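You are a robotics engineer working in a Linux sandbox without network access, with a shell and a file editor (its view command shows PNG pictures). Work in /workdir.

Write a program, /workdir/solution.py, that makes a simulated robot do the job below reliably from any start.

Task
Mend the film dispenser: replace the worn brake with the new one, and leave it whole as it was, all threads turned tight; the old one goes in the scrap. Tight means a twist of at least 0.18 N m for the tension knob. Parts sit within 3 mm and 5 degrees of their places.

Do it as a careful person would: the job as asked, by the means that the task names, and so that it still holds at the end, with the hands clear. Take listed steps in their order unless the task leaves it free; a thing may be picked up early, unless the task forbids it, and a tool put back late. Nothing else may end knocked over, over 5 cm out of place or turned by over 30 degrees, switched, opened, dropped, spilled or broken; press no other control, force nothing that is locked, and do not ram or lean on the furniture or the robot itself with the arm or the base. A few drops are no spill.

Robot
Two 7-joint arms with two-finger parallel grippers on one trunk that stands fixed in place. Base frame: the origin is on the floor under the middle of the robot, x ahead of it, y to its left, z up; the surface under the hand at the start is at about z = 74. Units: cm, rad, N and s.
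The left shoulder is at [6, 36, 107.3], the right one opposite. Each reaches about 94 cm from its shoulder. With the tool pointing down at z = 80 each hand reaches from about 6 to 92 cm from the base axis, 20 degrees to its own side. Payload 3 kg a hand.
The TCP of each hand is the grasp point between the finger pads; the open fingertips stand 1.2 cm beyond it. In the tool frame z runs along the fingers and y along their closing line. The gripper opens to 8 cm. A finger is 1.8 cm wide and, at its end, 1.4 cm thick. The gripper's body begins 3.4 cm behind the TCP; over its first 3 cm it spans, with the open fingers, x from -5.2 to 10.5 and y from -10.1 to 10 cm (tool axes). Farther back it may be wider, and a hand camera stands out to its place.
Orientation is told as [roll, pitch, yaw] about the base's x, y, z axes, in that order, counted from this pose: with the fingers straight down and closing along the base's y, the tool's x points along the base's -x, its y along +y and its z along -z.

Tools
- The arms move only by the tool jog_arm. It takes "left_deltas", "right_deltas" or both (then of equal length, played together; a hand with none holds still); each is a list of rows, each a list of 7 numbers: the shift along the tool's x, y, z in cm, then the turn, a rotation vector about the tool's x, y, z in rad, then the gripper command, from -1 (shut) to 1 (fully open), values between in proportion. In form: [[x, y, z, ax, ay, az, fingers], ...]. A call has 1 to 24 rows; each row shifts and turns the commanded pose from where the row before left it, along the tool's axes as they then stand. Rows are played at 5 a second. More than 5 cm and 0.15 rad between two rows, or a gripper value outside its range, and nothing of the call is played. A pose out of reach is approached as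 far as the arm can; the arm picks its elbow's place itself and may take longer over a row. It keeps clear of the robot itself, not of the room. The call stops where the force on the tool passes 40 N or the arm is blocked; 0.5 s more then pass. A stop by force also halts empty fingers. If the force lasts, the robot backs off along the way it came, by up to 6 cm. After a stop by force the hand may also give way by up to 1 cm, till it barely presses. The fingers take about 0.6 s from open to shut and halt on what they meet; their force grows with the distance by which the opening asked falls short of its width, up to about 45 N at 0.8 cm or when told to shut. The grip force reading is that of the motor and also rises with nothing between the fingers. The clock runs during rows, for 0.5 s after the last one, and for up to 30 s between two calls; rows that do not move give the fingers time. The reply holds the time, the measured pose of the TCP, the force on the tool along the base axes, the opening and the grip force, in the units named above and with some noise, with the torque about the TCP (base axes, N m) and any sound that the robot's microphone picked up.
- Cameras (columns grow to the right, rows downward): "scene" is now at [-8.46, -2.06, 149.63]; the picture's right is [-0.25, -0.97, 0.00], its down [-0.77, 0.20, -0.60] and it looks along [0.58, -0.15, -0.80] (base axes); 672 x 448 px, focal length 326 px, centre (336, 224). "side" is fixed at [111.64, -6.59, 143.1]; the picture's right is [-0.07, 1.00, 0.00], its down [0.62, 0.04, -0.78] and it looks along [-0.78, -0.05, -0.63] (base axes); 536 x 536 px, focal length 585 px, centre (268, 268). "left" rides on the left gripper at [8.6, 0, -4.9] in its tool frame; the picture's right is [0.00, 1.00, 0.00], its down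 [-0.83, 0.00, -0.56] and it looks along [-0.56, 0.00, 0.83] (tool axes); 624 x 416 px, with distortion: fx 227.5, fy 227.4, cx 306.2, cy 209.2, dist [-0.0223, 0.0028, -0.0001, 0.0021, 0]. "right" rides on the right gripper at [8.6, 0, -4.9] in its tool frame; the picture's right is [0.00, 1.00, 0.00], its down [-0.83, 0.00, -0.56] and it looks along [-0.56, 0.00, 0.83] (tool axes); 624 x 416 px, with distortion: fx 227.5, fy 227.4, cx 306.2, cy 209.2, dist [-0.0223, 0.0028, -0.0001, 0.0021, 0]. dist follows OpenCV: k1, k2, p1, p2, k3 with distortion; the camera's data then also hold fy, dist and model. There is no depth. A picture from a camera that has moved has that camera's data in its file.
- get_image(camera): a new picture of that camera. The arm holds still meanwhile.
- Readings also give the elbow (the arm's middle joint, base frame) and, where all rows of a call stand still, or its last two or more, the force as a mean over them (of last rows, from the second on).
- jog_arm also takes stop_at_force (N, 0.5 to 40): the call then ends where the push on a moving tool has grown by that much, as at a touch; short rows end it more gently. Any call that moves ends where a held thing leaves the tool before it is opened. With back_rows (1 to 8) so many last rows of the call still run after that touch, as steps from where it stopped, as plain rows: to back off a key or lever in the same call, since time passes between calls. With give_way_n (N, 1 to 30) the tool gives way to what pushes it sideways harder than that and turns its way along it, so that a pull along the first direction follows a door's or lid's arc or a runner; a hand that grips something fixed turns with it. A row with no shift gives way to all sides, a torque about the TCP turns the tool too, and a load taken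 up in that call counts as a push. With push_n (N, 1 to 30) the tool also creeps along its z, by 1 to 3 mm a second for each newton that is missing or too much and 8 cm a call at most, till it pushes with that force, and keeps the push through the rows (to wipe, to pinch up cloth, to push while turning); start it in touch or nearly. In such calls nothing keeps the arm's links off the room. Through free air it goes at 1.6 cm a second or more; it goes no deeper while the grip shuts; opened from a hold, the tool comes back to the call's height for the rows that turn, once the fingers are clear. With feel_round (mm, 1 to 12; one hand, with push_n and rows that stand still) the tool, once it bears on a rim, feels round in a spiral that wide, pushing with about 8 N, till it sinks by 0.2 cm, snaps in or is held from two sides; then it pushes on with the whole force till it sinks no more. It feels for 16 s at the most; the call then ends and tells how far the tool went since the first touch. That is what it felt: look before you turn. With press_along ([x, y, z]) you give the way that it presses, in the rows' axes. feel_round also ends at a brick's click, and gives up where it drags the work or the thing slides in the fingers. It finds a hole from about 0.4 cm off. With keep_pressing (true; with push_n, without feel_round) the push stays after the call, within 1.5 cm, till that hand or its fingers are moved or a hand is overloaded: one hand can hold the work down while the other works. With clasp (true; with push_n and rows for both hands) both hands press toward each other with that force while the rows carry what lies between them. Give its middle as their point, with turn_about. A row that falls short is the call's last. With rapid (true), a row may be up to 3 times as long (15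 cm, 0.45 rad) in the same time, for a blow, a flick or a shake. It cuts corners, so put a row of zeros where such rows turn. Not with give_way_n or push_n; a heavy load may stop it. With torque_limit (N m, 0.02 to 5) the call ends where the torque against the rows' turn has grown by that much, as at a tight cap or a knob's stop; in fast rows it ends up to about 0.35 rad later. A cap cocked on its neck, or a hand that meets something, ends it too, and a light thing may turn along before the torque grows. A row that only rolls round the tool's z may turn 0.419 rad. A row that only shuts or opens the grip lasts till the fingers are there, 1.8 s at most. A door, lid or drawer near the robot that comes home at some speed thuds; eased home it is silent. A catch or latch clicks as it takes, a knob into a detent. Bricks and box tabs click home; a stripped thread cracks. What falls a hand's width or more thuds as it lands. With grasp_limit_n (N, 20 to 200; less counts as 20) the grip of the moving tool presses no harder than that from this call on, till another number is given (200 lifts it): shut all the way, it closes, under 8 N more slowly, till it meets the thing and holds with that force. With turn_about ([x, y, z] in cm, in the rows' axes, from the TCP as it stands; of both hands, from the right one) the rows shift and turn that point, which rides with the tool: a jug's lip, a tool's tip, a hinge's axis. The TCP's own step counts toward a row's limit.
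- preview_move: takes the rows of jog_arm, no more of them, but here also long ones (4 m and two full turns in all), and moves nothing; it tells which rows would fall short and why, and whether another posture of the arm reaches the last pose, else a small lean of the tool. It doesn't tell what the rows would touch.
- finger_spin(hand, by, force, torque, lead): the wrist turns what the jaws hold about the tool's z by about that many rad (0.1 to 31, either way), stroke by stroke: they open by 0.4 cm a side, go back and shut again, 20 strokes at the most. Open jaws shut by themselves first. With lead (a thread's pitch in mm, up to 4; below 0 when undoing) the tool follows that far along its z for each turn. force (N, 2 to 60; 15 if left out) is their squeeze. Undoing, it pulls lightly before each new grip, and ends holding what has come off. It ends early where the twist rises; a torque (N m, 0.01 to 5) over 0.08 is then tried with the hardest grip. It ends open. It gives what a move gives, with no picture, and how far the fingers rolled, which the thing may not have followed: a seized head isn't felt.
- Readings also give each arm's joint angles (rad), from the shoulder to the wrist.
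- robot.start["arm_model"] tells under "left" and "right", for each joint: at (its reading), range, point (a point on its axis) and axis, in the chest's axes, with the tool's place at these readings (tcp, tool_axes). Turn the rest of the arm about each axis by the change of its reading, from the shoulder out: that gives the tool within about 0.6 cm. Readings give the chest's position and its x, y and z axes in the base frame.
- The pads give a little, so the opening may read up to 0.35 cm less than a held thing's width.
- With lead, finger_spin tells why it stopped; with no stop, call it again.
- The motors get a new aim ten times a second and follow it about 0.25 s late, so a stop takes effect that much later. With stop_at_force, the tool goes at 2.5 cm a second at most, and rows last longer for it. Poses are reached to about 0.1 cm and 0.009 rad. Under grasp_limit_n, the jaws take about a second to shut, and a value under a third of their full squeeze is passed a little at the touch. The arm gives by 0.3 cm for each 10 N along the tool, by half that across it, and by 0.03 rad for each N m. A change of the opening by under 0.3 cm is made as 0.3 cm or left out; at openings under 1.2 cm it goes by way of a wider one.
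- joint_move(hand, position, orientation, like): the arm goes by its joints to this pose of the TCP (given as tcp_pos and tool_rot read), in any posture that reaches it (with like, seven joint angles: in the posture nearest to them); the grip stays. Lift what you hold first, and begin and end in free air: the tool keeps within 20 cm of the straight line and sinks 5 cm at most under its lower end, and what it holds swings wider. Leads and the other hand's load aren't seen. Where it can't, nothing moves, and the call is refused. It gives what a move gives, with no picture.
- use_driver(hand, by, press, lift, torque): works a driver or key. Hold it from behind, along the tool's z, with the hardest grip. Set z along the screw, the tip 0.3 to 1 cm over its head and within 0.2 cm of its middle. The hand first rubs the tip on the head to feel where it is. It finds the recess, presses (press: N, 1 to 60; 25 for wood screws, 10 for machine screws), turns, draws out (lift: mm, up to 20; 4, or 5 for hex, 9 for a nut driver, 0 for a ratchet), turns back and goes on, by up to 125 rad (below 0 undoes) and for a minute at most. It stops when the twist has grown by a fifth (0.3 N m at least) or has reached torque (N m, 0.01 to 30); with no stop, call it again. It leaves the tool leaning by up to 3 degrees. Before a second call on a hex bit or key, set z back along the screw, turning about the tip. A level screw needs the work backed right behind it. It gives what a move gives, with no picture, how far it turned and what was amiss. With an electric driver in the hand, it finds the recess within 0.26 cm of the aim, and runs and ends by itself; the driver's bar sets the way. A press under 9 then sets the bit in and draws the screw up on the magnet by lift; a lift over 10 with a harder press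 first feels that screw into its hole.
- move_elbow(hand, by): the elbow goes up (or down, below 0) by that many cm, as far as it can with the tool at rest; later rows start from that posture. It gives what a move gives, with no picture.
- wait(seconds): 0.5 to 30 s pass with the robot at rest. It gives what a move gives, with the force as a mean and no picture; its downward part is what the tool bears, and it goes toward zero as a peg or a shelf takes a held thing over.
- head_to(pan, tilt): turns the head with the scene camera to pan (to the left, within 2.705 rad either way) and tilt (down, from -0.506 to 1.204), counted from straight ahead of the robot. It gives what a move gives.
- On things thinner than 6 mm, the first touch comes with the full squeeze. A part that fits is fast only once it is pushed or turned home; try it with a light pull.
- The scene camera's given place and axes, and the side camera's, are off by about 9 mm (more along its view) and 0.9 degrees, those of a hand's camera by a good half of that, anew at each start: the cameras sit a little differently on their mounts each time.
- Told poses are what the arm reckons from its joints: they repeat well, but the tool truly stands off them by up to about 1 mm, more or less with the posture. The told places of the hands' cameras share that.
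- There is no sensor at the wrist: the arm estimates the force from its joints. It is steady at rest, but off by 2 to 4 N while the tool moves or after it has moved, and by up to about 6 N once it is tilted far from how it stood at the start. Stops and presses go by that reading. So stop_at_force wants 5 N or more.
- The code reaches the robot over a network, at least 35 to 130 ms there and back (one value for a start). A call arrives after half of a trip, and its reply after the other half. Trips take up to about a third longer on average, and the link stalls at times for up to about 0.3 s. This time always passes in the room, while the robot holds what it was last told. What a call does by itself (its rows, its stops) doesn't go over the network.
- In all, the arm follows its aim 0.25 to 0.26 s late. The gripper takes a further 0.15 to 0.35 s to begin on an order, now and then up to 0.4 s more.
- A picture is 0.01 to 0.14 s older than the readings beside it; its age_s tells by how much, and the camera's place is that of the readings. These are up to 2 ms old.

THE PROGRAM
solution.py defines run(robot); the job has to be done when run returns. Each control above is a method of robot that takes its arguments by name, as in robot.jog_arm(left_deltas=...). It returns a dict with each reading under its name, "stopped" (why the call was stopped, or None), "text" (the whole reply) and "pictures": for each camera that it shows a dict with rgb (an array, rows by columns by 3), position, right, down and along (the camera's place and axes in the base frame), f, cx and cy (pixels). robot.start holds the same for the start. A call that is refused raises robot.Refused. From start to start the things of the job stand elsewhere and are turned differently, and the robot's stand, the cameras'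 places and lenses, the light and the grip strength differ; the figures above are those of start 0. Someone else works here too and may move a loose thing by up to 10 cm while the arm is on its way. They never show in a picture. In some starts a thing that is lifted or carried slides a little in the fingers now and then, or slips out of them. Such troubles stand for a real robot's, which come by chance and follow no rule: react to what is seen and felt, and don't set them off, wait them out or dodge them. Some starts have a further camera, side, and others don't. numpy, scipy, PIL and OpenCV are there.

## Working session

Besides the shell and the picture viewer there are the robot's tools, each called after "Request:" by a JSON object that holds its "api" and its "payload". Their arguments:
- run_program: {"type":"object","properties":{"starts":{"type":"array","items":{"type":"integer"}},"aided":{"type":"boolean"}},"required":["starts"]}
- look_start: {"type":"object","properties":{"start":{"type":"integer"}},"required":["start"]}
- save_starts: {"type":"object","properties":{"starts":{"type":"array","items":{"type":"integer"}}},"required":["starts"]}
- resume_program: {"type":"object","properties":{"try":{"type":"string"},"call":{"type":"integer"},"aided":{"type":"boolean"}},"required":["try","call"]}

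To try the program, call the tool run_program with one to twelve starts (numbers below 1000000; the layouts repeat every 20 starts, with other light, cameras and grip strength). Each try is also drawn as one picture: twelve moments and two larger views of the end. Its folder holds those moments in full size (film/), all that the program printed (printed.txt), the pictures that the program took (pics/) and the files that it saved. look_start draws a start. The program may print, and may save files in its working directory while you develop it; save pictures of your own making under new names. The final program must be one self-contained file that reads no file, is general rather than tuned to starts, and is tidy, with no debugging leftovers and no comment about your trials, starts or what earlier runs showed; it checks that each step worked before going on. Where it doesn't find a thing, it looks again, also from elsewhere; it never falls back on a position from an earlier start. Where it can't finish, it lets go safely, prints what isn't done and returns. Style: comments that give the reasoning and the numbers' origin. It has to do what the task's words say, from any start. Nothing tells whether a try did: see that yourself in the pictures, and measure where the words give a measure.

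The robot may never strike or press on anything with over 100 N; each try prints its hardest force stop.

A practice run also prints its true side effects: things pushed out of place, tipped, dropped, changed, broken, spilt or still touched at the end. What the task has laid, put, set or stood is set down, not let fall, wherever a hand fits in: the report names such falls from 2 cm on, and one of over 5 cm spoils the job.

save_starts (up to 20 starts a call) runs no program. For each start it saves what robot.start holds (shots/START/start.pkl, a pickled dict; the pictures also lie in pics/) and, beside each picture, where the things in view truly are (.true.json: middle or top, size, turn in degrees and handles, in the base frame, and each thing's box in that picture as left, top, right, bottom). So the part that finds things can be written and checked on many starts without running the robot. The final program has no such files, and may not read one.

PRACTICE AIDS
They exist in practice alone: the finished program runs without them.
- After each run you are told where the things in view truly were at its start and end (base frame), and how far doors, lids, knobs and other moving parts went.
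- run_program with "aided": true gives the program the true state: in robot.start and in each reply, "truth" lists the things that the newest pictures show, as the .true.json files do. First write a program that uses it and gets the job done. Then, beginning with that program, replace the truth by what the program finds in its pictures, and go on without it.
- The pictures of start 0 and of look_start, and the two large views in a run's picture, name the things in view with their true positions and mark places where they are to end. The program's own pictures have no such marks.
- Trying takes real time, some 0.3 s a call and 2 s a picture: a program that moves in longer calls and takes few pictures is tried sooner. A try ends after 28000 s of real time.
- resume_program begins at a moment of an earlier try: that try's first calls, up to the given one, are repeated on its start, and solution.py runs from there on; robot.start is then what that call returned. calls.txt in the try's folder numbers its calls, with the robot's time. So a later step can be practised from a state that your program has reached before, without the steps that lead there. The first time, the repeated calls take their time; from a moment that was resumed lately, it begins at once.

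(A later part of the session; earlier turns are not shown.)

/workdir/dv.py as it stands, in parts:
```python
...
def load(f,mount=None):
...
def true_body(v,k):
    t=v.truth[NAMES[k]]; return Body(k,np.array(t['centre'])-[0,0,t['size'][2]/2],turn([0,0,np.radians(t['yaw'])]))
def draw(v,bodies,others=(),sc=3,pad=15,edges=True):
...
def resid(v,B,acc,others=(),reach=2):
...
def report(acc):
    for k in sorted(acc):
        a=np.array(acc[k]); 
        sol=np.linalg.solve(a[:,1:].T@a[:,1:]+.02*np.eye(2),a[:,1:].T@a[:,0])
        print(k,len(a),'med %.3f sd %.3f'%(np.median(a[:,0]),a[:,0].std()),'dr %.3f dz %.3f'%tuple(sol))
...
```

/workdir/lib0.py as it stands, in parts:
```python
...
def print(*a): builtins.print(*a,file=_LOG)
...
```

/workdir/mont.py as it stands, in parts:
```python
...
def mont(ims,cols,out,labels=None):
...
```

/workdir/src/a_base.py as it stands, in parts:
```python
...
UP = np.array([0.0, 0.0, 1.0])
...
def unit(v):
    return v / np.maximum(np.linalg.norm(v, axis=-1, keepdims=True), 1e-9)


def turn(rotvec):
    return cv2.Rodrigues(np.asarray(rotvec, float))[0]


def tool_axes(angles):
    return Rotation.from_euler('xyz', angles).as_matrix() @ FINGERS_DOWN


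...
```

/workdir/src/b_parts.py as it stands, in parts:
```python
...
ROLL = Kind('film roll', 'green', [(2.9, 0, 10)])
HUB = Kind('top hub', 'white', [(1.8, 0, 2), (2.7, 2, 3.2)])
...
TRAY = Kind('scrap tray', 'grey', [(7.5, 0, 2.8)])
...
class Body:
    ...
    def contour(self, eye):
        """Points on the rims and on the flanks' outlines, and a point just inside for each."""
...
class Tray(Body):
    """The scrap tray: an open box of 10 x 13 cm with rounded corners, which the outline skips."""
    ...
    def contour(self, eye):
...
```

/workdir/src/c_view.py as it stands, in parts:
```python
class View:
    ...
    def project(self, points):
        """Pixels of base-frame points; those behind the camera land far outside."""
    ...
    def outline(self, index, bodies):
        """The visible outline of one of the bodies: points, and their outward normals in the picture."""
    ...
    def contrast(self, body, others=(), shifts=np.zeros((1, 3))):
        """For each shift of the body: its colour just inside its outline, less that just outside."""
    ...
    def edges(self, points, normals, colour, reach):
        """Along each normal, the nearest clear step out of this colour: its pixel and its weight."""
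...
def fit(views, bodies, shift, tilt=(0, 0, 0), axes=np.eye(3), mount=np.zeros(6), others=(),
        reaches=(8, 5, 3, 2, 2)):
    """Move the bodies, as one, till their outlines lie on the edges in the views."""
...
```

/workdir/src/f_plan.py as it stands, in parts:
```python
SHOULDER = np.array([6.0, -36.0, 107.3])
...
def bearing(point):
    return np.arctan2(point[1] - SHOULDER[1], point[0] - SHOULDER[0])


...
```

```bash
cd /workdir && for s in 0 3; do grep -n "" runs/014_start$s/log.txt | sed -n '/> take new/,$p' | cut -c1-200 | grep -v travel | head -62; done
```

```text
115:> take new brake  168.8
116:  95 jog_ 172.2 33.77 -26.30 82.95 | 0.00 1.10 -0.34 F 2 -5 2 Tz -0.61 w 8.0 0 
118:  96 pic 18 take
119:= find True 0.99 0.33 ERR new brake 0.19 -0.08 0.03 tilt 0.0/0
120:  97 jog_ 173.7 33.91 -26.06 81.91 | 0.00 1.10 -0.34 F 2 -5 2 Tz -0.43 w 6.6 0 
121:  98 jog_ 176.2 33.88 -26.06 76.88 | 0.00 1.10 -0.34 F 4 -5 2 Tz -0.41 w 6.6 0 
122:  99 jog_ 177.9 33.89 -26.07 76.88 | -0.01 1.10 -0.36 F 5 -6 2 Tz -0.55 w 3.5 45 
123:> lift 177.9
124:  100 jog_ 179.6 33.86 -26.08 79.98 | -0.01 1.10 -0.36 F 4 -5 1 Tz -0.57 w 3.5 45 rel -0.8 0.0 1.3 t0
125:> seat 179.6
126:> put_on_rod 179.6
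127:  102 jog_ 183.5 52.22 -14.73 93.69 | -0.02 1.10 -0.40 F 2 -5 1 Tz -0.45 w 3.5 45 rel -0.8 0.1 1.3 t0
129:  103 pic 19 put_on_rod
130:= measure_held q 0.91 foot -2.14 -0.04 1.83 axis 0.91 -0.01 -0.42 ERR new brake 0.03 -0.12 0.15 tilt 2.6/0
131:= measure_stand True 0.98 0.00 ERR stand 0.12 -0.11 -0.02 tilt 0.0/0
132:  104 jog_ 185.4 45.04 -12.01 93.02 | -0.01 1.14 -0.39 F 2 -5 2 Tz -0.58 w 3.5 45 rel -0.7 -0.0 1.3 t2
133:  105 jog_ 190.8 44.96 -11.97 81.07 | -0.02 1.14 -0.39 F 2 -7 1 Tz -0.8 w 3.5 45 rel -0.7 -0.0 1.2 t2
134:  106 jog_ 192.8 44.94 -11.97 78.43 | -0.01 1.14 -0.39 F 3 -5 1 Tz -0.59 w 3.48 46 rel -0.8 -0.0 1.2 t0 STOP-F
135:  107 jog_ 193.8 44.93 -11.96 78.46 | -0.01 1.14 -0.39 F 2 -6 1 Tz -0.57 w 6.6 0 rel -0.8 -0.0 1.2 t0
136:  108 jog_ 195.6 44.97 -11.98 92.57 | -0.02 1.14 -0.39 F 2 -5 1 Tz -0.59 w 6.6 0 
137:  109 pic 20 seat
138:= measure_stand True 0.99 0.01 ERR stand 0.19 -0.17 -0.02 tilt 0.0/0
139:> take film roll  195.6
140:  111 jog_ 197.6 33.00 -2.60 89.61 | 0.00 0.00 -0.33 F 3 -0 1 Tz 0.12 w 8.0 0 
142:  112 pic 21 take
143:= find True 0.56 0.00 ERR film roll 0.13 -0.11 0.03 tilt 0.0/0
144:  113 jog_ 198.5 33.40 -2.62 88.57 | 0.00 0.00 -0.34 F 3 0 2 Tz 0.12 w 8.0 0 
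145:  114 jog_ 199.3 33.34 -2.57 88.52 | -0.01 0.00 -0.33 F 3 -0 1 Tz 0.13 w 8.0 0 
146:  115 jog_ 201.8 33.37 -2.60 83.46 | -0.01 0.00 -0.33 F 3 -0 0 Tz 0.21 w 8.0 0 
147:  116 jog_ 203.5 33.38 -2.61 83.46 | -0.01 0.00 -0.33 F 3 -0 0 Tz 0.21 w 5.72 45 
148:> lift 203.5
149:  117 jog_ 205.2 33.29 -2.68 86.43 | -0.01 0.00 -0.33 F 3 1 0 Tz 0.04 w 5.72 45 rel 0.1 0.1 4.4 t0
150:> seat 205.2
151:> put_on_rod 205.2
152:  119 jog_ 208.3 44.47 -11.69 100.27 | -0.01 0.00 -0.40 F 1 0 -0 Tz 0.12 w 5.72 45 rel 0.2 -0.0 4.5 t0
154:  120 pic 22 put_on_rod
155:= measure_held q 0.63 foot -0.09 0.04 9.39 axis 0.01 -0.01 -1.00 ERR film roll 0.18 -0.14 0.08 tilt 0.8/0
156:= measure_stand True 0.98 0.00 ERR stand 0.11 -0.14 -0.02 tilt 0.0/0
157:  121 jog_ 209.3 44.38 -11.65 99.70 | -0.01 0.01 -0.40 F 1 0 -1 Tz -0.04 w 5.72 45 rel 0.1 0.0 4.4 t1
158:  122 jog_ 210.0 44.34 -11.78 99.74 | -0.00 0.01 -0.40 F 0 1 -1 Tz -0.04 w 5.72 45 rel 0.1 0.0 4.4 t1
159:  123 jog_ 215.4 44.41 -11.80 87.94 | -0.00 0.01 -0.39 F 4 2 -1 Tz 0.22 w 5.72 45 rel 0.2 0.0 4.4 t1
160:  124 jog_ 217.1 44.41 -11.79 86.29 | -0.00 0.01 -0.40 F 3 2 -1 Tz 0.21 w 5.72 45 rel 0.2 0.0 4.5 t1 STOP-F
161:  125 jog_ 218.2 44.41 -11.79 86.29 | -0.00 0.01 -0.40 F 4 2 0 Tz 0.21 w 8.0 0 rel 0.2 0.0 4.5 t0
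162:  126 jog_ 219.4 44.37 -11.83 92.53 | -0.00 0.02 -0.40 F 2 1 1 Tz 0.03 w 8.0 0 
163:  127 pic 23 seat
164:= measure_stand True 0.99 0.02 ERR stand 0.07 -0.15 -0.02 tilt 0.0/0
165:> take tension knob  219.4
166:  129 jog_ 221.7 57.49 -18.82 81.74 | 0.01 -0.00 0.15 F 1 1 1 Tz 0.02 w 8.0 0 
168:  130 pic 24 take
169:= find True 0.92 0.03 ERR tension knob 0.11 -0.09 0.03 tilt 0.0/0
170:  131 jog_ 223.3 57.57 -18.89 80.81 | -0.00 0.00 0.15 F 2 1 1 Tz 0.25 w 7.4 0 
171:  132 jog_ 224.0 57.51 -18.78 80.71 | -0.00 0.00 0.15 F 2 1 1 Tz 0.24 w 7.4 0 
172:  133 jog_ 226.6 57.51 -18.74 75.72 | -0.00 0.00 0.15 F 2 0 1 Tz 0.08 w 7.4 0 
173:  134 jog_ 228.4 57.50 -18.73 75.74 | 0.00 0.00 0.15 F 2 1 1 Tz 0.02 w 4.36 45 
174:> lift 228.4
175:  135 jog_ 230.2 57.47 -18.78 78.78 | 0.00 0.00 0.15 F 2 0 0 Tz -0.04 w 4.36 45 rel 0.1 -0.0 0.6 t0
176:> screw_on 230.2
177:> put_on_rod 230.2
178:  137 jog_ 233.4 44.27 -11.74 92.52 | 0.00 0.01 0.13 F 2 1 0 Tz 0.07 w 4.36 45 rel 0.1 0.0 0.5 t0
180:  138 pic 25 put_on_rod
181:= measure_held q 0.72 foot -0.20 -0.08 1.76 axis 0.03 -0.00 -1.00 ERR tension knob 0.24 -0.10 -0.04 tilt 1.5/0
182:= measure_stand True 0.98 0.00 ERR stand 0.07 -0.17 -0.02 tilt 0.0/0
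114:> take new brake  170.8
115:  94 jog_ 172.9 51.80 -10.03 82.83 | 0.00 1.10 -1.48 F 3 -2 -1 Tz 0.44 w 7.98 0 
117:  95 pic 18 take
118:= find True 0.99 0.00 ERR new brake 0.07 -0.14 -0.02 tilt 0.0/0
119:  96 jog_ 174.3 52.02 -9.78 81.84 | 0.00 1.10 -1.48 F 2 -2 -1 Tz 0.37 w 6.59 0 
120:  97 jog_ 176.9 52.06 -9.83 76.71 | 0.00 1.10 -1.48 F 1 -2 0 Tz 0.26 w 6.59 0 
121:  98 jog_ 178.6 52.06 -9.84 76.71 | 0.00 1.10 -1.48 F 1 -2 0 Tz 0.27 w 3.54 30 
122:> lift 178.6
123:  99 jog_ 180.4 52.03 -9.83 79.80 | 0.00 1.10 -1.48 F 3 -2 -2 Tz 0.3 w 3.54 30 rel -0.6 -0.1 1.2 t0
124:> seat 180.4
125:> put_on_rod 180.4
126:  101 jog_ 183.3 43.00 -24.45 93.59 | -0.00 1.10 -0.96 F 2 -2 -0 Tz 0.17 w 3.54 30 rel -0.6 0.0 1.2 t0
128:  102 pic 19 put_on_rod
129:= measure_held q 0.93 foot -2.14 -0.02 1.78 axis 0.90 -0.00 -0.43 ERR new brake 0.01 -0.13 -0.03 tilt 1.6/0
130:= measure_stand True 0.97 0.00 ERR stand -0.01 -0.11 -0.07 tilt 0.0/0
131:  103 jog_ 185.3 38.53 -17.96 92.93 | 0.00 1.12 -0.96 F 1 -3 -2 Tz 0.09 w 3.54 30 rel -0.7 0.0 1.2 t1
132:  104 jog_ 190.7 38.57 -17.98 80.97 | -0.00 1.12 -0.96 F -0 0 -0 Tz 0.08 w 3.54 30 rel -0.6 -0.0 1.1 t1
133:  105 jog_ 192.7 38.55 -18.02 78.31 | 0.00 1.12 -0.95 F 3 -0 0 Tz 0.22 w 3.54 29 rel -0.7 -0.0 1.2 t0 STOP-F
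134:  106 jog_ 193.9 38.63 -18.13 78.30 | 0.00 1.12 -0.95 F 2 -2 -1 Tz 0.22 w 6.64 0 rel -0.6 -0.0 1.3 t0
135:  107 jog_ 195.7 38.62 -18.14 92.50 | 0.00 1.12 -0.96 F 2 -2 -1 Tz 0.05 w 6.64 0 
136:  108 pic 20 seat
137:= measure_stand True 0.98 0.00 ERR stand 0.02 -0.16 -0.07 tilt 0.0/0
138:> take film roll  195.7
139:  110 jog_ 197.6 33.14 -2.29 89.43 | -0.00 -0.00 -0.33 F 0 2 0 Tz 0.02 w 8.0 0 
141:  111 pic 21 take
142:= find True 0.54 0.00 ERR film roll 0.03 -0.18 -0.02 tilt 0.0/0
143:  112 jog_ 198.6 33.18 -2.18 88.52 | -0.00 -0.00 -0.33 F 1 1 0 Tz 0.02 w 8.0 0 
144:  113 jog_ 201.2 33.11 -2.14 83.46 | -0.00 -0.00 -0.33 F 1 1 -1 Tz 0.06 w 8.0 0 
145:  114 jog_ 202.9 33.10 -2.25 83.43 | 0.00 -0.00 -0.32 F 1 1 -1 Tz 0.09 w 5.76 30 
146:> lift 202.9
147:  115 jog_ 204.7 33.12 -2.23 86.43 | 0.00 -0.00 -0.32 F 0 1 -4 Tz 0.14 w 5.76 30 rel 0.0 0.0 4.4 t0
148:> seat 204.7
149:> put_on_rod 204.7
150:  117 jog_ 208.0 38.16 -17.58 100.13 | 0.00 -0.00 -0.30 F 0 1 -2 Tz 0.02 w 5.76 30 rel 0.1 -0.1 4.4 t0
152:  118 pic 22 put_on_rod
153:= measure_held q 0.58 foot -0.07 -0.12 9.38 axis 0.01 -0.00 -1.00 ERR film roll 0.08 -0.21 0.05 tilt 0.8/0
154:= measure_stand True 0.93 0.00 ERR stand 0.00 -0.24 -0.07 tilt 0.0/0
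155:  119 jog_ 209.0 38.09 -17.36 99.67 | 0.00 0.01 -0.30 F -0 -0 -2 Tz 0.15 w 5.76 30 rel 0.1 0.0 4.4 t1
156:  120 jog_ 214.4 38.00 -17.36 87.93 | 0.00 0.01 -0.30 F 2 1 -2 Tz 0.19 w 5.76 30 rel 0.1 0.0 4.4 t0
157:  121 jog_ 216.1 38.01 -17.36 86.21 | 0.00 0.00 -0.30 F -0 1 -1 Tz 0.13 w 5.76 30 rel 0.0 0.0 4.4 t0 STOP-F
158:  122 jog_ 217.3 37.96 -17.34 86.21 | -0.01 0.01 -0.31 F -1 2 -1 Tz 0.14 w 7.95 0 rel -0.1 0.1 4.4 t0
159:  123 jog_ 218.5 37.96 -17.34 92.49 | -0.01 0.01 -0.31 F -1 1 -3 Tz -0.04 w 7.95 0 
160:  124 pic 23 seat
161:= measure_stand True 0.91 0.00 ERR stand -0.01 -0.17 -0.07 tilt 0.0/0
162:> take tension knob  218.5
163:  126 jog_ 220.9 51.09 -24.54 81.67 | 0.00 0.00 0.07 F -2 0 -2 Tz 0.03 w 7.95 0 
165:  127 pic 24 take
166:= find True 0.89 0.10 ERR tension knob -0.01 -0.14 -0.02 tilt 0.0/0
167:  128 jog_ 222.5 51.19 -24.36 80.75 | 0.00 0.00 0.07 F -0 -0 -2 Tz 0.05 w 7.36 0 
168:  129 jog_ 223.3 51.35 -24.49 80.78 | 0.00 -0.01 0.08 F -0 1 -2 Tz 0.06 w 7.36 0 
169:  130 jog_ 224.1 51.31 -24.44 80.73 | -0.01 0.00 0.08 F 0 0 -2 Tz 0.07 w 7.36 0 
170:  131 jog_ 226.7 51.30 -24.39 75.76 | -0.01 0.00 0.08 F -0 1 -2 Tz 0.07 w 7.36 0 
171:  132 jog_ 228.4 51.29 -24.37 75.68 | -0.01 0.00 0.08 F -1 1 -2 Tz 0.02 w 4.38 30 
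172:> lift 228.4
173:  133 jog_ 230.2 51.26 -24.40 78.67 | -0.01 0.00 0.08 F 1 2 -3 Tz 0.02 w 4.38 30 rel -0.0 -0.0 0.4 t1
174:> screw_on 230.2
175:> put_on_rod 230.2
176:  135 jog_ 233.3 38.16 -17.35 92.48 | -0.01 0.01 0.09 F -0 0 -1 Tz 0.02 w 4.38 30 rel -0.0 -0.1 0.4 t1
178:  136 pic 25 put_on_rod
179:= measure_held q 0.48 foot -0.16 -0.11 1.68 axis 0.03 -0.01 -1.00 ERR tension knob 0.08 -0.07 -0.10 tilt 1.3/1
180:= measure_stand True 0.96 0.00 ERR stand -0.02 -0.17 -0.07 tilt 0.0/0
181:  137 jog_ 234.4 37.98 -17.34 91.91 | -0.01 0.03 0.09 F -0 1 -1 Tz 0.09 w 4.38 30 rel -0.0 -0.1 0.4 t2
```

```bash
cd /workdir && ls runs/014_start4/film runs/014_start4/pics | head -60; sed -n 100,125p runs/014_start4/log.txt | cut -c1-200; cat mont.py
```

```text
runs/014_start4/film:
00_0s.png
01_14s.png
02_34s.png
03_56s.png
04_77s.png
05_95s.png
06_108s.png
07_131s.png
08_156s.png
09_185s.png
10_210s.png
11_243s.png

runs/014_start4/pics:
000_left.json
000_left.png
000_right.json
000_right.png
000_scene.json
000_scene.png
000_side.json
000_side.png
002_scene.json
002_scene.png
004_right.json
004_right.png
007_right.json
007_right.png
009_right.json
009_right.png
011_right.json
011_right.png
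014_right.json
014_right.png
016_right.json
016_right.png
018_right.json
018_right.png
022_right.json
022_right.png
065_right.json
065_right.png
071_right.json
071_right.png
074_right.json
074_right.png
084_right.json
084_right.png
090_right.json
090_right.png
093_right.json
093_right.png
106_right.json
106_right.png
114_right.json
114_right.png
117_right.json
117_right.png
125_right.json
  82 jog_ 154.3 57.57 -6.96 93.72 | -0.01 1.10 -0.84 F -5 -2 -3 Tz -0.44 w 3.51 33 rel -0.9 -0.0 1.1 t1
> scrap 154.3
  84 jog_ 155.9 60.89 0.93 88.16 | -0.00 0.80 -1.17 F -2 -4 1 Tz -0.12 w 3.51 32 rel -0.9 -0.1 1.0 t18
= travel cost 0.21 (min 0.21) twist -1.88
  85 pic 16 scrap
= measure_held q 0.94 foot -2.34 -0.08 1.85 axis 0.87 -0.00 -0.49 ERR worn brake -0.03 -0.11 -0.06 tilt 15.3/18
= find True 0.46 0.07 ERR scrap tray -0.38 -0.25 0.00 tilt 0.0/0
  87 jog_ 158.3 57.49 8.08 83.20 | -0.00 0.76 -1.17 F -1 -2 2 Tz -0.01 w 3.51 33 rel -0.9 -0.1 1.1 t20
= travel cost 0.17 (min 0.17) twist -1.88
  88 jog_ 162.1 57.55 7.99 77.63 | 0.00 0.76 -1.17 F -2 -4 0 Tz -0.19 w 3.48 33 rel -0.7 -0.1 1.1 t6 STOP-F
  89 jog_ 163.2 57.43 8.00 77.64 | -0.00 0.76 -1.18 F -2 -4 0 Tz -0.13 w 4.59 0 rel -1.0 -0.3 1.3 t0
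  90 jog_ 164.6 57.44 8.01 86.62 | -0.01 0.75 -1.18 F -2 -4 0 Tz -0.25 w 4.59 0 
  91 jog_ 165.7 57.44 8.04 86.66 | -0.00 0.76 -1.18 F -2 -4 0 Tz -0.31 w 7.99 0 
  92 pic 17 scrap
> take new brake  165.7
  94 jog_ 168.9 56.75 -20.68 83.01 | 0.01 1.10 -1.30 F -1 -5 0 Tz -0.22 w 7.99 0 
= travel cost 0.00 (min 0.00) twist -1.60
  95 pic 18 take
= find True 0.99 0.00 ERR new brake -0.02 0.00 -0.00 tilt 0.0/0
  96 jog_ 170.3 56.81 -20.79 81.86 | -0.01 1.10 -1.32 F -1 -4 0 Tz -0.26 w 6.59 0 
  97 jog_ 172.8 56.79 -20.79 76.74 | -0.01 1.10 -1.32 F 0 -3 1 Tz -0.03 w 6.59 0 
  98 jog_ 174.5 56.79 -20.80 76.74 | -0.01 1.10 -1.32 F 0 -3 1 Tz -0.02 w 3.55 33 
> lift 174.5
  99 jog_ 176.2 56.78 -20.82 79.86 | -0.01 1.10 -1.32 F -2 -4 -1 Tz -0.42 w 3.55 32 rel -0.7 -0.0 1.1 t0
> seat 176.2
> put_on_rod 176.2
import sys,cv2,numpy as np,pickle
def load(f):
    if f.endswith('.pkl'):
        p=pickle.load(open(f,'rb'))['pic']; return np.ascontiguousarray((p['rgb'] if 'rgb' in p else cv2.imdecode(p['png'],1))[...,::-1])
    return cv2.imread(f)
def mont(ims,cols,out,labels=None):
    H=max(i.shape[0] for i in ims);W=max(i.shape[1] for i in ims)
    L=[]
    for k,i in enumerate(ims):
        c=np.zeros((H,W,3),np.uint8); c[:i.shape[0],:i.shape[1]]=i
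        if labels: cv2.putText(c,labels[k],(3,14),0,.45,(0,0,0),3); cv2.putText(c,labels[k],(3,14),0,.45,(0,255,255),1)
        L.append(c)
    while len(L)%cols: L.append(L[0]*0)
    cv2.imwrite(out,np.vstack([np.hstack(L[k:k+cols]) for k in range(0,len(L),cols)]))
if __name__=='__main__':
    out,cols,sc=sys.argv[1],int(sys.argv[2]),float(sys.argv[3])
    ims=[];lab=[]
    for f in sys.argv[4:]:
        box=None
        if '@' in f: f,box=f.split('@'); box=list(map(int,box.split(',')))
        import glob; f=sorted(glob.glob(f))[0]; i=load(f)
        if box: i=i[box[1]:box[3],box[0]:box[2]]
        ims.append(cv2.resize(i,None,fx=sc,fy=sc,interpolation=cv2.INTER_CUBIC if sc>1 else cv2.INTER_AREA)); lab.append(f.split('/')[-1][:-4])
    mont(ims,cols,out,lab)
```

View /workdir/runs/014_start4/film.png

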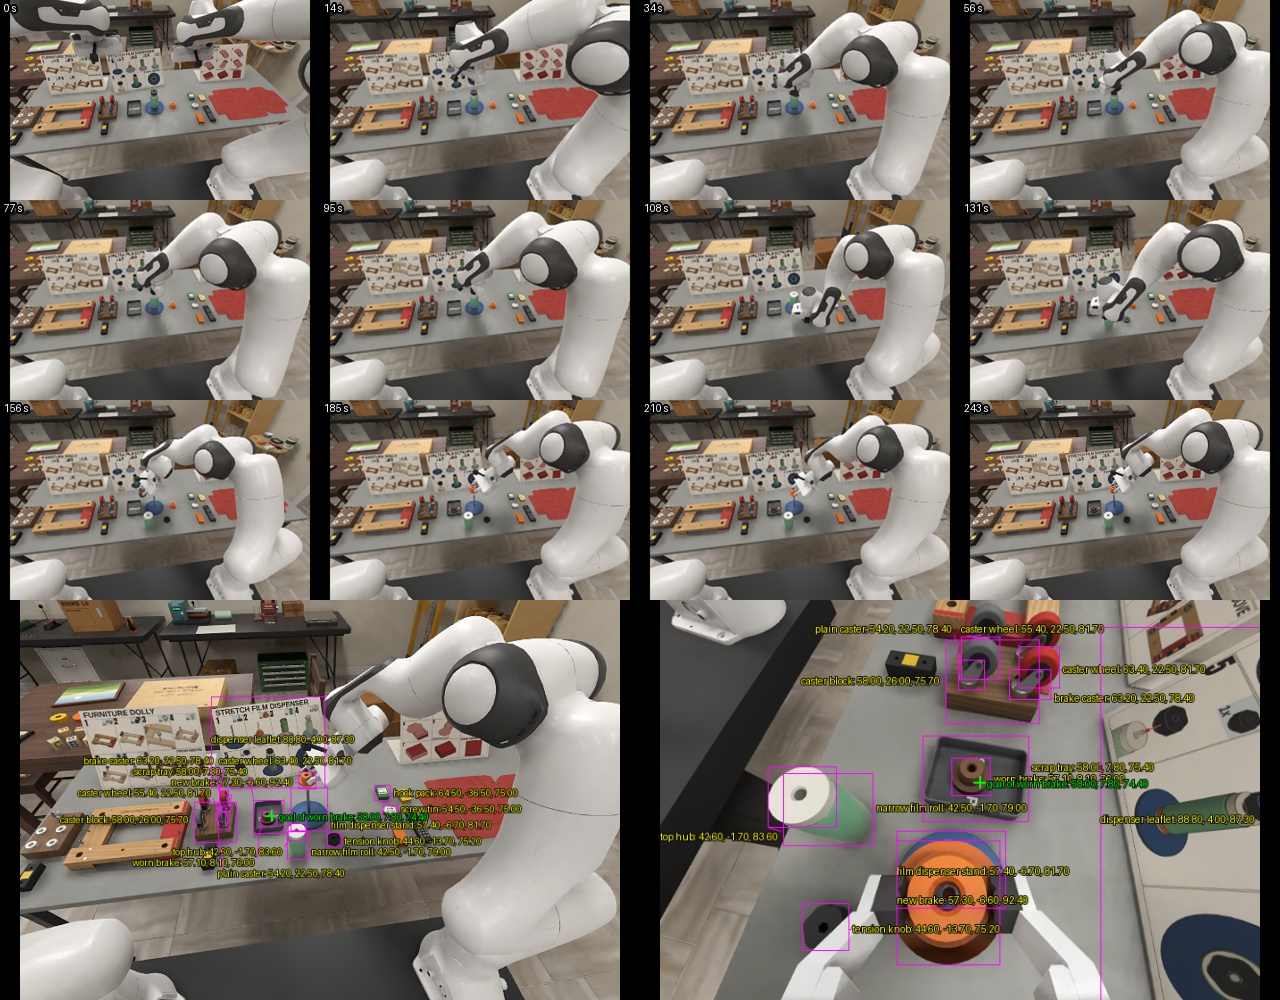

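```bash
cd /workdir && sed -n 117,120p runs/014_start4/calls.txt | cut -c1-500; for s in 2 16; do echo == $s; sed -n '/> scrap/,/Traceback/p' runs/014_start$s/log.txt | cut -c1-200; done; echo == 8;  sed -n '/> take worn/,/Traceback/p' runs/014_start8/log.txt | cut -c1-200; echo == 7;  sed -n '/> scrap/,/Traceback/p' runs/014_start7/log.txt | cut -c1-200; echo == 6; sed -n '/> take worn/,/Traceback/p' runs/014_start6/log.txt | cut -c1-300
```

```text
117 197.7 s jog_arm
118 203.0 s jog_arm
119 204.9 s jog_arm
120 210.3 s jog_arm
== 2
> scrap 158.3
  86 jog_ 163.8 49.49 4.73 93.32 | -0.01 0.80 -1.41 F -0 0 -0 Tz 0.35 w 3.48 40 rel -0.8 -0.0 1.4 t17
  87 jog_ 164.9 49.42 4.73 88.29 | -0.01 0.80 -1.41 F -1 1 -0 Tz 0.2 w 3.48 39 rel -0.7 0.1 1.4 t17
= travel cost 0.01 (min 0.01) twist -2.27
  88 pic 16 scrap
= measure_held q 0.89 foot -3.43 -0.06 2.32 axis 0.91 -0.00 -0.41 ERR worn brake -0.03 -0.67 -1.08 tilt 20.0/17
= find True 0.37 0.12 ERR scrap tray -0.39 -0.63 0.09 tilt 0.0/0
  90 jog_ 167.3 47.61 12.75 84.50 | -0.01 0.85 -1.41 F -1 -1 0 Tz 0.2 w 3.48 39 rel -0.8 -0.0 1.4 t14
= travel cost 0.01 (min 0.01) twist -2.27
  91 jog_ 170.9 47.57 12.80 78.47 | -0.01 0.85 -1.41 F -1 0 0 Tz 0.31 w 3.48 40 rel -0.8 0.0 1.4 t14
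!! scrap Trouble('the worn brake does not meet the floor of the tray')
Traceback (most recent call last):
== 16
> scrap 155.3
  86 jog_ 157.8 48.68 6.86 88.28 | -0.01 0.81 2.19 F -3 1 2 Tz 0.2 w 3.58 21 rel -0.9 0.1 1.2 t17
= travel cost 0.11 (min 0.11) twist 1.53
  87 pic 16 scrap
= measure_held q 0.89 foot -2.50 0.17 1.88 axis 0.90 -0.00 -0.44 ERR worn brake -0.18 0.18 -0.10 tilt 17.6/17
= find True 0.46 0.20 ERR scrap tray 0.17 0.44 0.02 tilt 0.0/0
  89 jog_ 160.1 53.38 0.79 83.46 | -0.01 0.82 2.19 F -2 -1 2 Tz 0.21 w 3.58 21 rel -0.9 0.1 1.2 t17
= travel cost 0.12 (min 0.12) twist 1.53
  90 jog_ 163.7 53.41 0.89 77.56 | -0.01 0.82 2.19 F -1 2 7 Tz 0.18 w 3.55 21 rel -0.8 0.1 1.3 t2
!! scrap Trouble('the worn brake does not meet the floor of the tray')
Traceback (most recent call last):
== 8
> take worn brake  134.0
  74 jog_ 136.2 70.34 -1.66 92.38 | -0.00 1.10 3.06 F -1 -1 0 Tz 0.02 w 7.78 0 
= travel cost 0.00 (min 0.00) twist 2.57
  75 pic 15 take
= measure_stand True 0.92 0.01 ERR stand 0.28 -0.34 -0.15 tilt 0.0/0
  76 jog_ 137.7 70.26 -1.82 91.33 | 0.00 1.10 3.06 F -1 0 1 Tz 0.12 w 6.58 0 
  77 jog_ 143.0 70.33 -1.79 79.85 | 0.00 1.10 3.06 F -1 1 3 Tz 0.0 w 6.58 0 
  78 jog_ 144.4 70.27 -1.82 78.65 | 0.00 1.10 3.06 F -1 -0 2 Tz 0.09 w 6.58 0  STOP-F
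!! take Trouble('the hand met something on its way to the worn brake')
Traceback (most recent call last):
== 7
> scrap 156.1
  87 jog_ 158.6 49.39 5.02 88.29 | -0.00 0.80 -1.27 F 2 -2 0 Tz -0.26 w 3.58 24 rel -0.9 -0.0 1.1 t17
= travel cost 0.05 (min 0.05) twist -2.14
  88 pic 16 scrap
= measure_held q 0.65 foot -1.92 0.00 1.63 axis 0.85 -0.00 -0.52 ERR worn brake 0.03 0.00 0.54 tilt 12.8/17
!! find Trouble('the scrap tray is not where it was')
Traceback (most recent call last):
== 6
> take worn brake  136.7
  74 jog_ 139.1 46.49 -1.23 92.44 | -0.01 1.11 3.01 F 6 -3 -2 Tz 0.13 w 7.77 0 
= travel cost 0.00 (min 0.00) twist 2.30
  75 pic 15 take
= measure_stand True 0.98 0.01 ERR stand -0.11 0.10 0.01 tilt 0.0/0
  76 jog_ 140.6 46.22 -1.22 91.54 | 0.02 1.10 3.03 F 4 -2 -2 Tz 0.28 w 6.59 0 
  77 jog_ 146.0 46.28 -1.27 79.99 | 0.02 1.10 3.03 F 5 -2 -2 Tz 0.17 w 6.59 0 
  78 jog_ 147.2 46.27 -1.31 78.49 | 0.02 1.10 3.03 F 4 -1 -2 Tz 0.12 w 6.59 0 
  79 jog_ 148.9 46.28 -1.31 78.52 | 0.01 1.10 3.02 F 3 -1 -2 Tz 0.07 w 3.55 23 
> lift 148.9
  80 jog_ 151.4 46.29 -1.32 83.77 | 0.01 1.10 3.02 F 5 -1 -3 Tz 0.14 w 2.59 0 rel -5.5 -0.0 3.6 t0 stopped in row 11 (right hand): the held thing left the tool; the commanded pose is now the measured one
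!! lift Trouble('the worn brake does not come free')
Traceback (most recent call last):
```

```bash
cd /workdir && cat > t.py <<'E'
from dv import *
ims=[]
for s in (7,2,0,16):
    v=load(f'runs/014_start{s}/p16*'); t=v.truth['scrap tray']; print(t)
    T=Tray(TRAY,np.array(t['centre'])-[0,0,1.4],turn([0,0,np.radians(t['yaw'])]))
    im=np.ascontiguousarray(v.raw[...,::-1]).copy()
    for q in v.project(T.contour(v.eye)[0]): cv2.circle(im,tuple(np.int32(q*4)),4,(0,255,255),-1,cv2.LINE_AA,2)
    ims.append(im)
mont(ims,2,'v/a.png')
E
python3 t.py
```

```text
{'name': 'scrap tray', 'centre': [48.0, 12.8, 75.4], 'size': [10.0, 13.0, 2.8], 'yaw': -90.0, 'tilt': 0, 'foot_top_z': [74.0, 76.8]}
{'name': 'scrap tray', 'centre': [48.0, 12.8, 75.4], 'size': [10.0, 13.0, 2.8], 'yaw': -90.0, 'tilt': 0, 'foot_top_z': [74.0, 76.8]}
{'name': 'scrap tray', 'centre': [48.0, 2.8, 75.4], 'size': [10.0, 13.0, 2.8], 'yaw': -90.0, 'tilt': 0, 'foot_top_z': [74.0, 76.8]}
{'name': 'scrap tray', 'centre': [52.8, 0.6, 75.4], 'size': [10.0, 13.0, 2.8], 'yaw': 88.0, 'tilt': 0, 'foot_top_z': [74.0, 76.8]}
```

View /workdir/v/a.png

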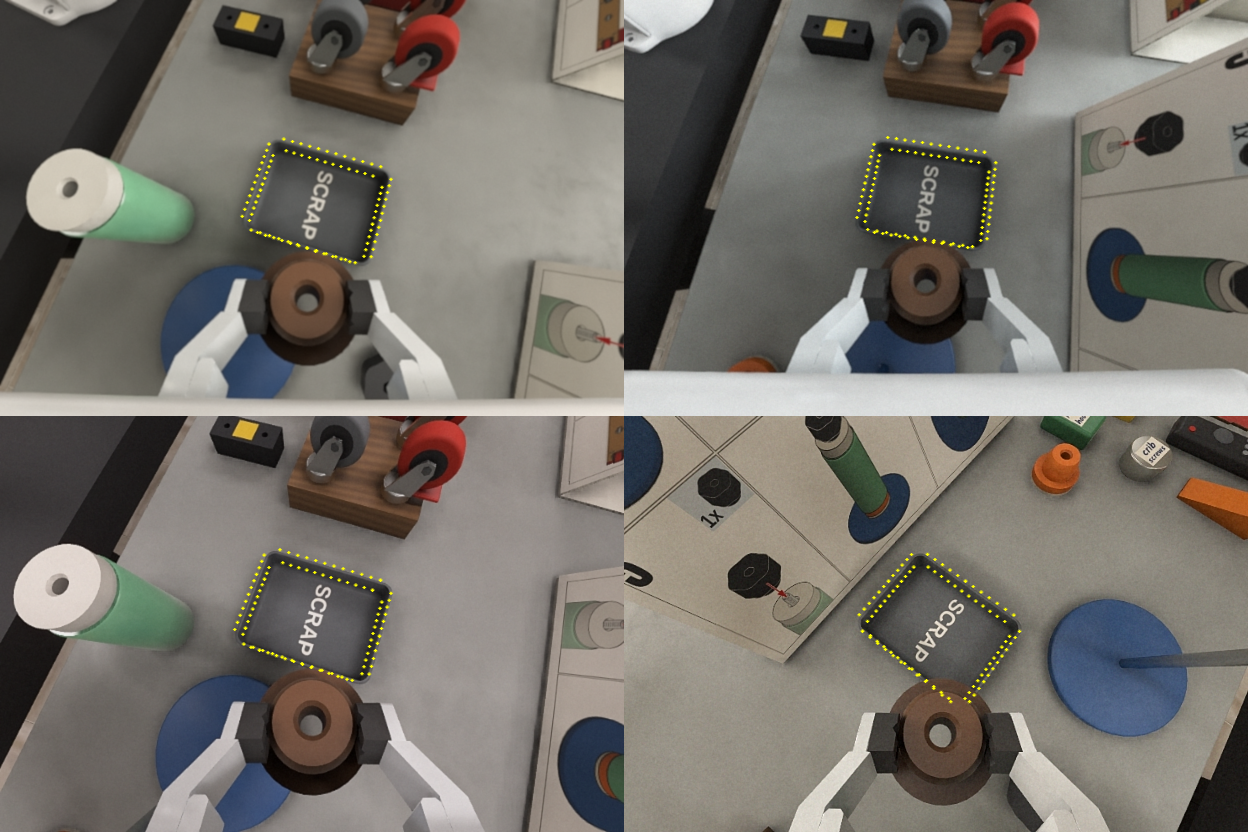

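```bash
cd /workdir && cat > t.py <<'E'
from dv import *
from scipy.optimize import minimize
R=[]
for s in (0,2,3,4,5,7,16):
  for f in sorted(glob.glob(f'runs/014_start{s}/p*.pkl')):
    if 'head' in f: continue
    d=pickle.load(open(f,'rb'))
    last=pickle.load(open(sorted(glob.glob(f'runs/014_start{s}/p*.pkl'))[-1],'rb'))['state']['mount']
    v=load(f,last)
    if 'scrap tray' not in v.truth: continue
    t=v.truth['scrap tray']
    T=Tray(TRAY,np.array(t['centre'])-[0,0,1.4],turn([0,0,np.radians(t['yaw'])]))
    if np.linalg.norm(T.foot-v.eye)>32: continue
    p,n,o=v.outline(0,[T])
    if len(p)<40: continue
    (T2,),q=fit([v],[T],(.5,.5,.01),(0,0,.05),reaches=(6,6,5))
    p,n,o=v.outline(0,[T2])
    e,w=v.edges(p,n,'grey',6); m=((e-v.project(p))*n).sum(1)*((p-v.eye)@v.axes[:,2])/v.focal[0]
    l=(p-T2.foot)@T2.axes; ol=o@T2.axes
    for k in range(len(p)):
        if w[k]>.3 and abs(m[k])<.7:
            side=int(abs(l[k,1])>6.4); R.append((side,l[k,2]>1,m[k],abs(ol[k,side]),ol[k,2]))
R=np.array(R)
for side in (0,1):
  for top in (0,1):
    a=R[(R[:,0]==side)&(R[:,1]==top)]
    print(side,top,len(a),np.median(a[:,2]),a[:,2].std(),np.linalg.lstsq(a[:,3:],a[:,2],rcond=None)[0])
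v=load('runs/014_start0/p16*'); mont([cv2.resize(v.raw[120:290,220:420,::-1],None,fx=4,fy=4,interpolation=cv2.INTER_CUBIC)],1,'v/a.png')
E
python3 t.py
```

```text
0 0 162 -0.11153435031508815 0.14239325080591908 [-0.16 -0.05]
0 1 331 -0.24207670185119806 0.18314462448392915 [-0.22 -0.1 ]
1 0 61 -0.04629701020312026 0.22753537205851512 [-0.26 -1.38]
1 1 359 -0.12720106434222547 0.21517106228166036 [-0.19 -0.12]
```

View /workdir/v/a.png

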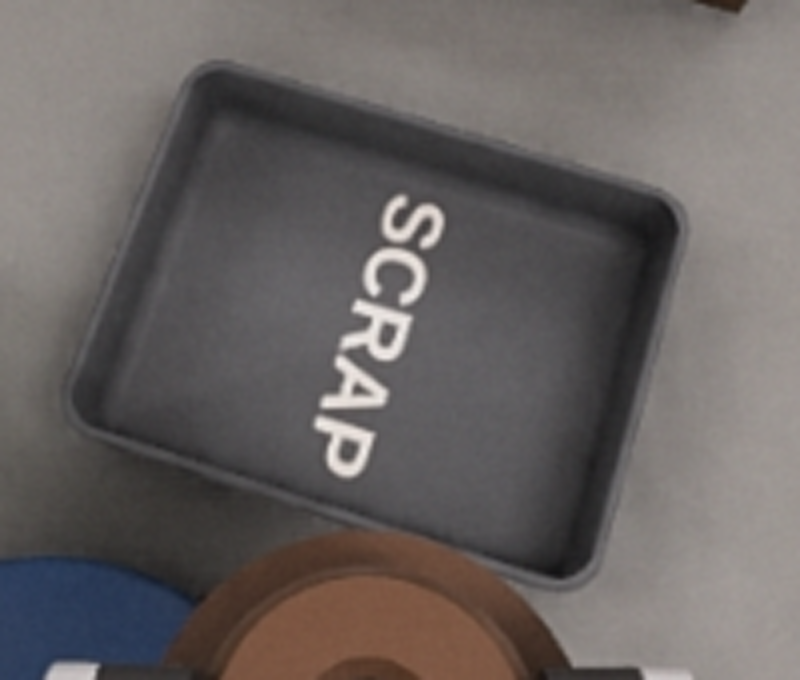

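```bash
cd /workdir && sed -n '/> unscrew/,/> park/p' runs/014_start3/log.txt | cut -c1-150 | tail -16; sed -n '/> screw_on/,$p' runs/014_start3/log.txt | cut -c1-150 | tail -22; cat > t.py <<'E'
from dv import *
E=[]
for f in sorted(glob.glob('runs/014_start*/p*.pkl')):
    L=pickle.load(open(f,'rb'))['last']; p=np.array(L['right_tcp_pos']); R=tool_axes(L['right_tool_rot']); e=np.array(L['right_elbow'])
    if p[2]>97: continue
    c=p-21*R[:,2]; el=c+[0,0,30]+20*unit((SHOULDER-c)*[1,1,0])
    for _ in range(3):
        d=el-c; w=c+8.8*unit(d-R[:,2]*(d@R[:,2])); D=np.linalg.norm(w-SHOULDER); u=(w-SHOULDER)/D
        a=(32.7**2-39.3**2+D*D)/(2*D); el=SHOULDER+a*u+np.sqrt(max(32.7**2-a*a,0))*unit(UP-u*u[2])
    side=np.cross(UP,u); E.append([L['right_tool_rot'][1],(L['right_tool_rot'][2]-bearing(p)+np.pi)%(2*np.pi)-np.pi,(e-el)@unit(side),(e-el)[2],np.linalg.norm(e-w)])
E=np.array(E); print(E[E[:,0]<.3].std(0),E[E[:,0]<.3].mean(0)); s=E[E[:,0]>.5]; print(s[np.argsort(s[:,1])][::2])
E
python3 t.py
```

```text
  35 jog_ 72.9 38.08 -17.37 90.37 | -0.00 -0.01 -2.45 F -2 1 -10 Tz 0.03 w 4.29 30 rel 0.1 0.0 0.6 t0
  36 jog_ 73.7 38.04 -17.36 90.36 | 0.00 -0.01 -2.45 F -6 -1 0 Tz 0.0 w 4.29 29 rel 0.1 -0.0 0.6 t0
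  37 jog_ 77.9 38.23 -17.32 90.40 | 0.00 -0.00 -1.18 F -0 2 -2 Tz 0.02 w 5.78 0 rel 0.1 -0.1 0.6 t0
  38 jog_ 81.7 38.09 -17.33 90.48 | 0.00 -0.00 -2.45 F -5 -1 -0 Tz -0.04 w 4.4 30 rel 0.0 -0.0 0.6 t0
  39 jog_ 82.4 38.11 -17.35 90.49 | -0.00 -0.00 -2.45 F -2 3 -12 Tz 0.03 w 4.4 30 rel 0.0 -0.0 0.6 t0
  40 jog_ 83.2 38.13 -17.31 90.49 | 0.00 -0.00 -2.46 F -7 1 -2 Tz -0.01 w 4.4 30 rel 0.1 0.0 0.6 t0
  41 jog_ 87.8 38.22 -17.31 90.49 | -0.00 -0.00 -1.19 F -1 1 -0 Tz 0.0 w 5.79 0 rel 0.1 -0.1 0.6 t0
  42 jog_ 91.6 38.11 -17.31 90.60 | 0.00 -0.00 -2.45 F -6 0 1 Tz 0.03 w 4.26 30 rel -0.0 -0.0 0.6 t0
  43 jog_ 92.4 38.12 -17.35 90.62 | -0.00 -0.00 -2.45 F -2 2 -9 Tz 0.07 w 4.26 30 rel 0.0 -0.1 0.6 t0
  44 jog_ 93.2 38.10 -17.32 90.61 | 0.00 -0.00 -2.45 F -5 -1 1 Tz 0.06 w 4.26 30 rel 0.0 -0.0 0.6 t0
  45 jog_ 97.4 38.24 -17.36 90.61 | -0.00 0.00 -1.19 F 0 1 0 Tz 0.09 w 5.76 0 rel 0.1 -0.1 0.6 t0
  46 jog_ 101.2 38.09 -17.33 90.73 | 0.00 -0.01 -2.45 F -4 -2 -0 Tz -0.01 w 4.38 30 rel 0.1 0.0 0.6 t0
  47 jog_ 102.0 38.20 -17.31 91.17 | 0.00 -0.00 -2.45 F -0 0 -1 Tz 0.08 w 4.38 30 rel 0.1 -0.0 0.6 t0
> lift 102.0
  48 jog_ 103.8 38.23 -17.32 93.95 | 0.00 -0.00 -2.46 F -0 -0 -2 Tz -0.02 w 4.38 30 rel 0.1 0.0 0.5 t0
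> park 103.8
= measure_stand True 0.96 0.00 ERR stand -0.02 -0.17 -0.07 tilt 0.0/0
  137 jog_ 234.4 37.98 -17.34 91.91 | -0.01 0.03 0.09 F -0 1 -1 Tz 0.09 w 4.38 30 rel -0.0 -0.1 0.4 t2
  138 jog_ 236.4 38.07 -17.37 90.64 | -0.01 0.03 0.09 F -0 1 -1 Tz 0.15 w 4.38 30 rel -0.0 0.1 0.4 t0 STOP-F
  139 jog_ 237.2 38.02 -17.41 90.62 | -0.01 0.03 0.09 F 2 3 -1 Tz 0.12 w 4.38 30 rel -0.1 0.0 0.4 t1
  140 jog_ 238.8 38.01 -17.35 90.52 | -0.01 0.03 -1.19 F 4 5 -1 Tz 0.03 w 4.38 30 rel -0.1 -0.0 0.4 t0
  141 jog_ 243.2 37.98 -17.39 90.50 | -0.01 0.03 -2.45 F 0 0 -2 Tz 0.07 w 5.78 0 rel 0.1 0.1 0.4 t0
  142 jog_ 247.0 38.01 -17.55 90.41 | -0.01 0.03 -1.19 F 0 -4 -2 Tz 0.05 w 4.35 30 rel 0.0 0.0 0.4 t0
  143 jog_ 251.0 37.94 -17.36 90.43 | -0.00 0.03 -2.45 F -0 1 -1 Tz 0.1 w 5.74 0 rel -0.1 0.1 0.4 t0
  144 jog_ 254.8 37.95 -17.42 90.27 | -0.01 0.03 -1.18 F -1 2 -1 Tz 0.02 w 4.34 30 rel -0.1 0.0 0.4 t0
  145 jog_ 258.6 37.97 -17.44 90.32 | -0.01 0.03 -2.46 F 0 1 -2 Tz 0.05 w 5.84 0 rel -0.0 0.1 0.4 t0
  146 jog_ 262.4 37.97 -17.46 90.18 | -0.01 0.03 -1.18 F 0 -3 -2 Tz 0.09 w 4.38 30 rel -0.1 0.0 0.5 t0
  147 jog_ 266.6 38.01 -17.41 90.18 | -0.00 0.03 -2.46 F -0 1 -0 Tz 0.04 w 5.79 0 rel -0.1 0.1 0.5 t0
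  148 jog_ 270.3 37.94 -17.42 90.05 | -0.00 0.03 -1.18 F 2 -0 -1 Tz 0.15 w 4.29 30 rel -0.1 0.0 0.4 t0
  149 jog_ 274.1 37.99 -17.43 90.02 | -0.01 0.03 -2.45 F -1 -1 -1 Tz 0.01 w 5.78 0 rel -0.0 0.1 0.4 t0
  150 jog_ 278.0 37.93 -17.42 89.92 | -0.01 0.03 -1.18 F 1 0 -1 Tz -0.02 w 4.4 30 rel -0.1 0.0 0.4 t0
  151 jog_ 281.8 37.98 -17.35 89.90 | -0.01 0.03 -2.46 F 0 1 -2 Tz 0.06 w 5.79 0 rel -0.1 0.1 0.4 t0
  152 jog_ 285.4 37.91 -17.44 89.80 | -0.01 0.03 -0.53 F -2 1 0 Tz 0.14 w 4.26 30 rel -0.1 -0.0 0.4 t0
  153 jog_ 288.6 38.02 -17.37 89.82 | -0.01 0.04 2.33 F -2 1 -1 Tz 0.05 w 5.76 0 rel 0.1 0.1 0.4 t0
  154 fing 330.6 37.95 -17.37 89.61 | -0.02 0.01 0.99 F 0 1 -1 Tz 0.1 w 6.69 0  fingers rolled: 8.29 strokes: 5 stopped: the twist at the wrist rose t
  155 jog_ 331.9 37.84 -17.39 95.64 | -0.02 0.01 0.99 F -0 0 -2 Tz 0.06 w 6.69 0 
  156 pic 26 screw_on
= measure_stand True 0.94 0.00 ERR stand -0.04 -0.10 -0.07 tilt 0.0/0
[0.02 1.26 2.71 0.47 0.06] [ 0.    1.59 -1.6  -0.34 39.11]
[[ 0.83 -2.27  0.53 -0.38 38.76]
 [ 0.8  -2.16  1.09 -0.33 38.83]
 [ 0.8  -2.03  0.19 -0.32 38.87]
 [ 0.76 -1.88 -2.65 -0.44 38.98]
 [ 0.8  -1.77 -1.91 -0.37 38.98]
 [ 1.09 -1.74 -1.27 -0.25 39.07]
 [ 1.05 -1.73 -1.3  -0.22 39.08]
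 [ 1.01 -1.72 -1.45 -0.21 39.07]
 [ 1.12 -1.46  1.33 -0.08 39.24]
 [ 1.1  -1.26  2.05 -0.17 39.24]
 [ 1.1  -0.83 -2.72 -0.16 39.37]
 [ 1.1  -0.68 -2.19 -0.11 39.29]
 [ 1.1   0.1   1.18  0.05 39.44]
 [ 1.1   1.13 -2.6  -0.21 39.28]
 [ 1.09  1.63 -0.92 -0.19 39.03]
 [ 0.79  1.8  -2.35 -0.36 38.98]
 [ 1.11  2.3  -2.25 -0.32 38.88]]
```

```bash
cd /workdir && cat > t2.py <<'E'
from dv import *
ims=[]
acc=defaultdict(list)
for s in (0,2,3,4,5,7,8,16):
  for n in ('p14*','p21_take*','p13*'):
    if not glob.glob(f'runs/014_start{s}/{n}'): continue
    v=load(f'runs/014_start{s}/{n}'); B=[true_body(v,ROLL),true_body(v,HUB)]
    B,q=fit([v],B,(.3,.3,.1),reaches=(5,3,2)); resid(v,B,acc,reach=3)
    if s in(0,3): ims.append(draw(v,B,sc=3)); print(s,n,q,v.contrast(B[0],B[1:]),fit([v],B[:1],(.1,.1,.05),others=B[1:],reaches=(2,))[1])
report(acc); mont(ims,3,'v/a.png')
E
python3 t2.py
```

```text
0 p14* 0.7832013874405143 [0.65] 0.828776165947404
0 p21_take* 0.7737708086453623 [0.64] 0.8484522968985886
0 p13* 0.7001744401132897 [0.77] 0.6341694755281594
3 p14* 0.8507263649975558 [0.64] 0.9073923655127073
3 p21_take* 0.8072010815893625 [0.62] 0.8185683430242996
3 p13* 0.7262565456386194 [0.8] 0.768524975077192
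('film roll', -1) 951 med 0.004 sd 0.047 dr 0.000 dz 0.000
('film roll', np.float64(0.0)) 368 med -0.032 sd 0.045 dr 0.006 dz 0.201
('film roll', np.float64(10.0)) 127 med -0.011 sd 0.044 dr -0.009 dz -0.094
('top hub', -1) 85 med 0.005 sd 0.047 dr 0.006 dz 0.000
('top hub', np.float64(2.0)) 479 med 0.004 sd 0.033 dr 0.011 dz 0.007
('top hub', np.float64(3.2)) 494 med 0.008 sd 0.028 dr 0.021 dz -0.007
```

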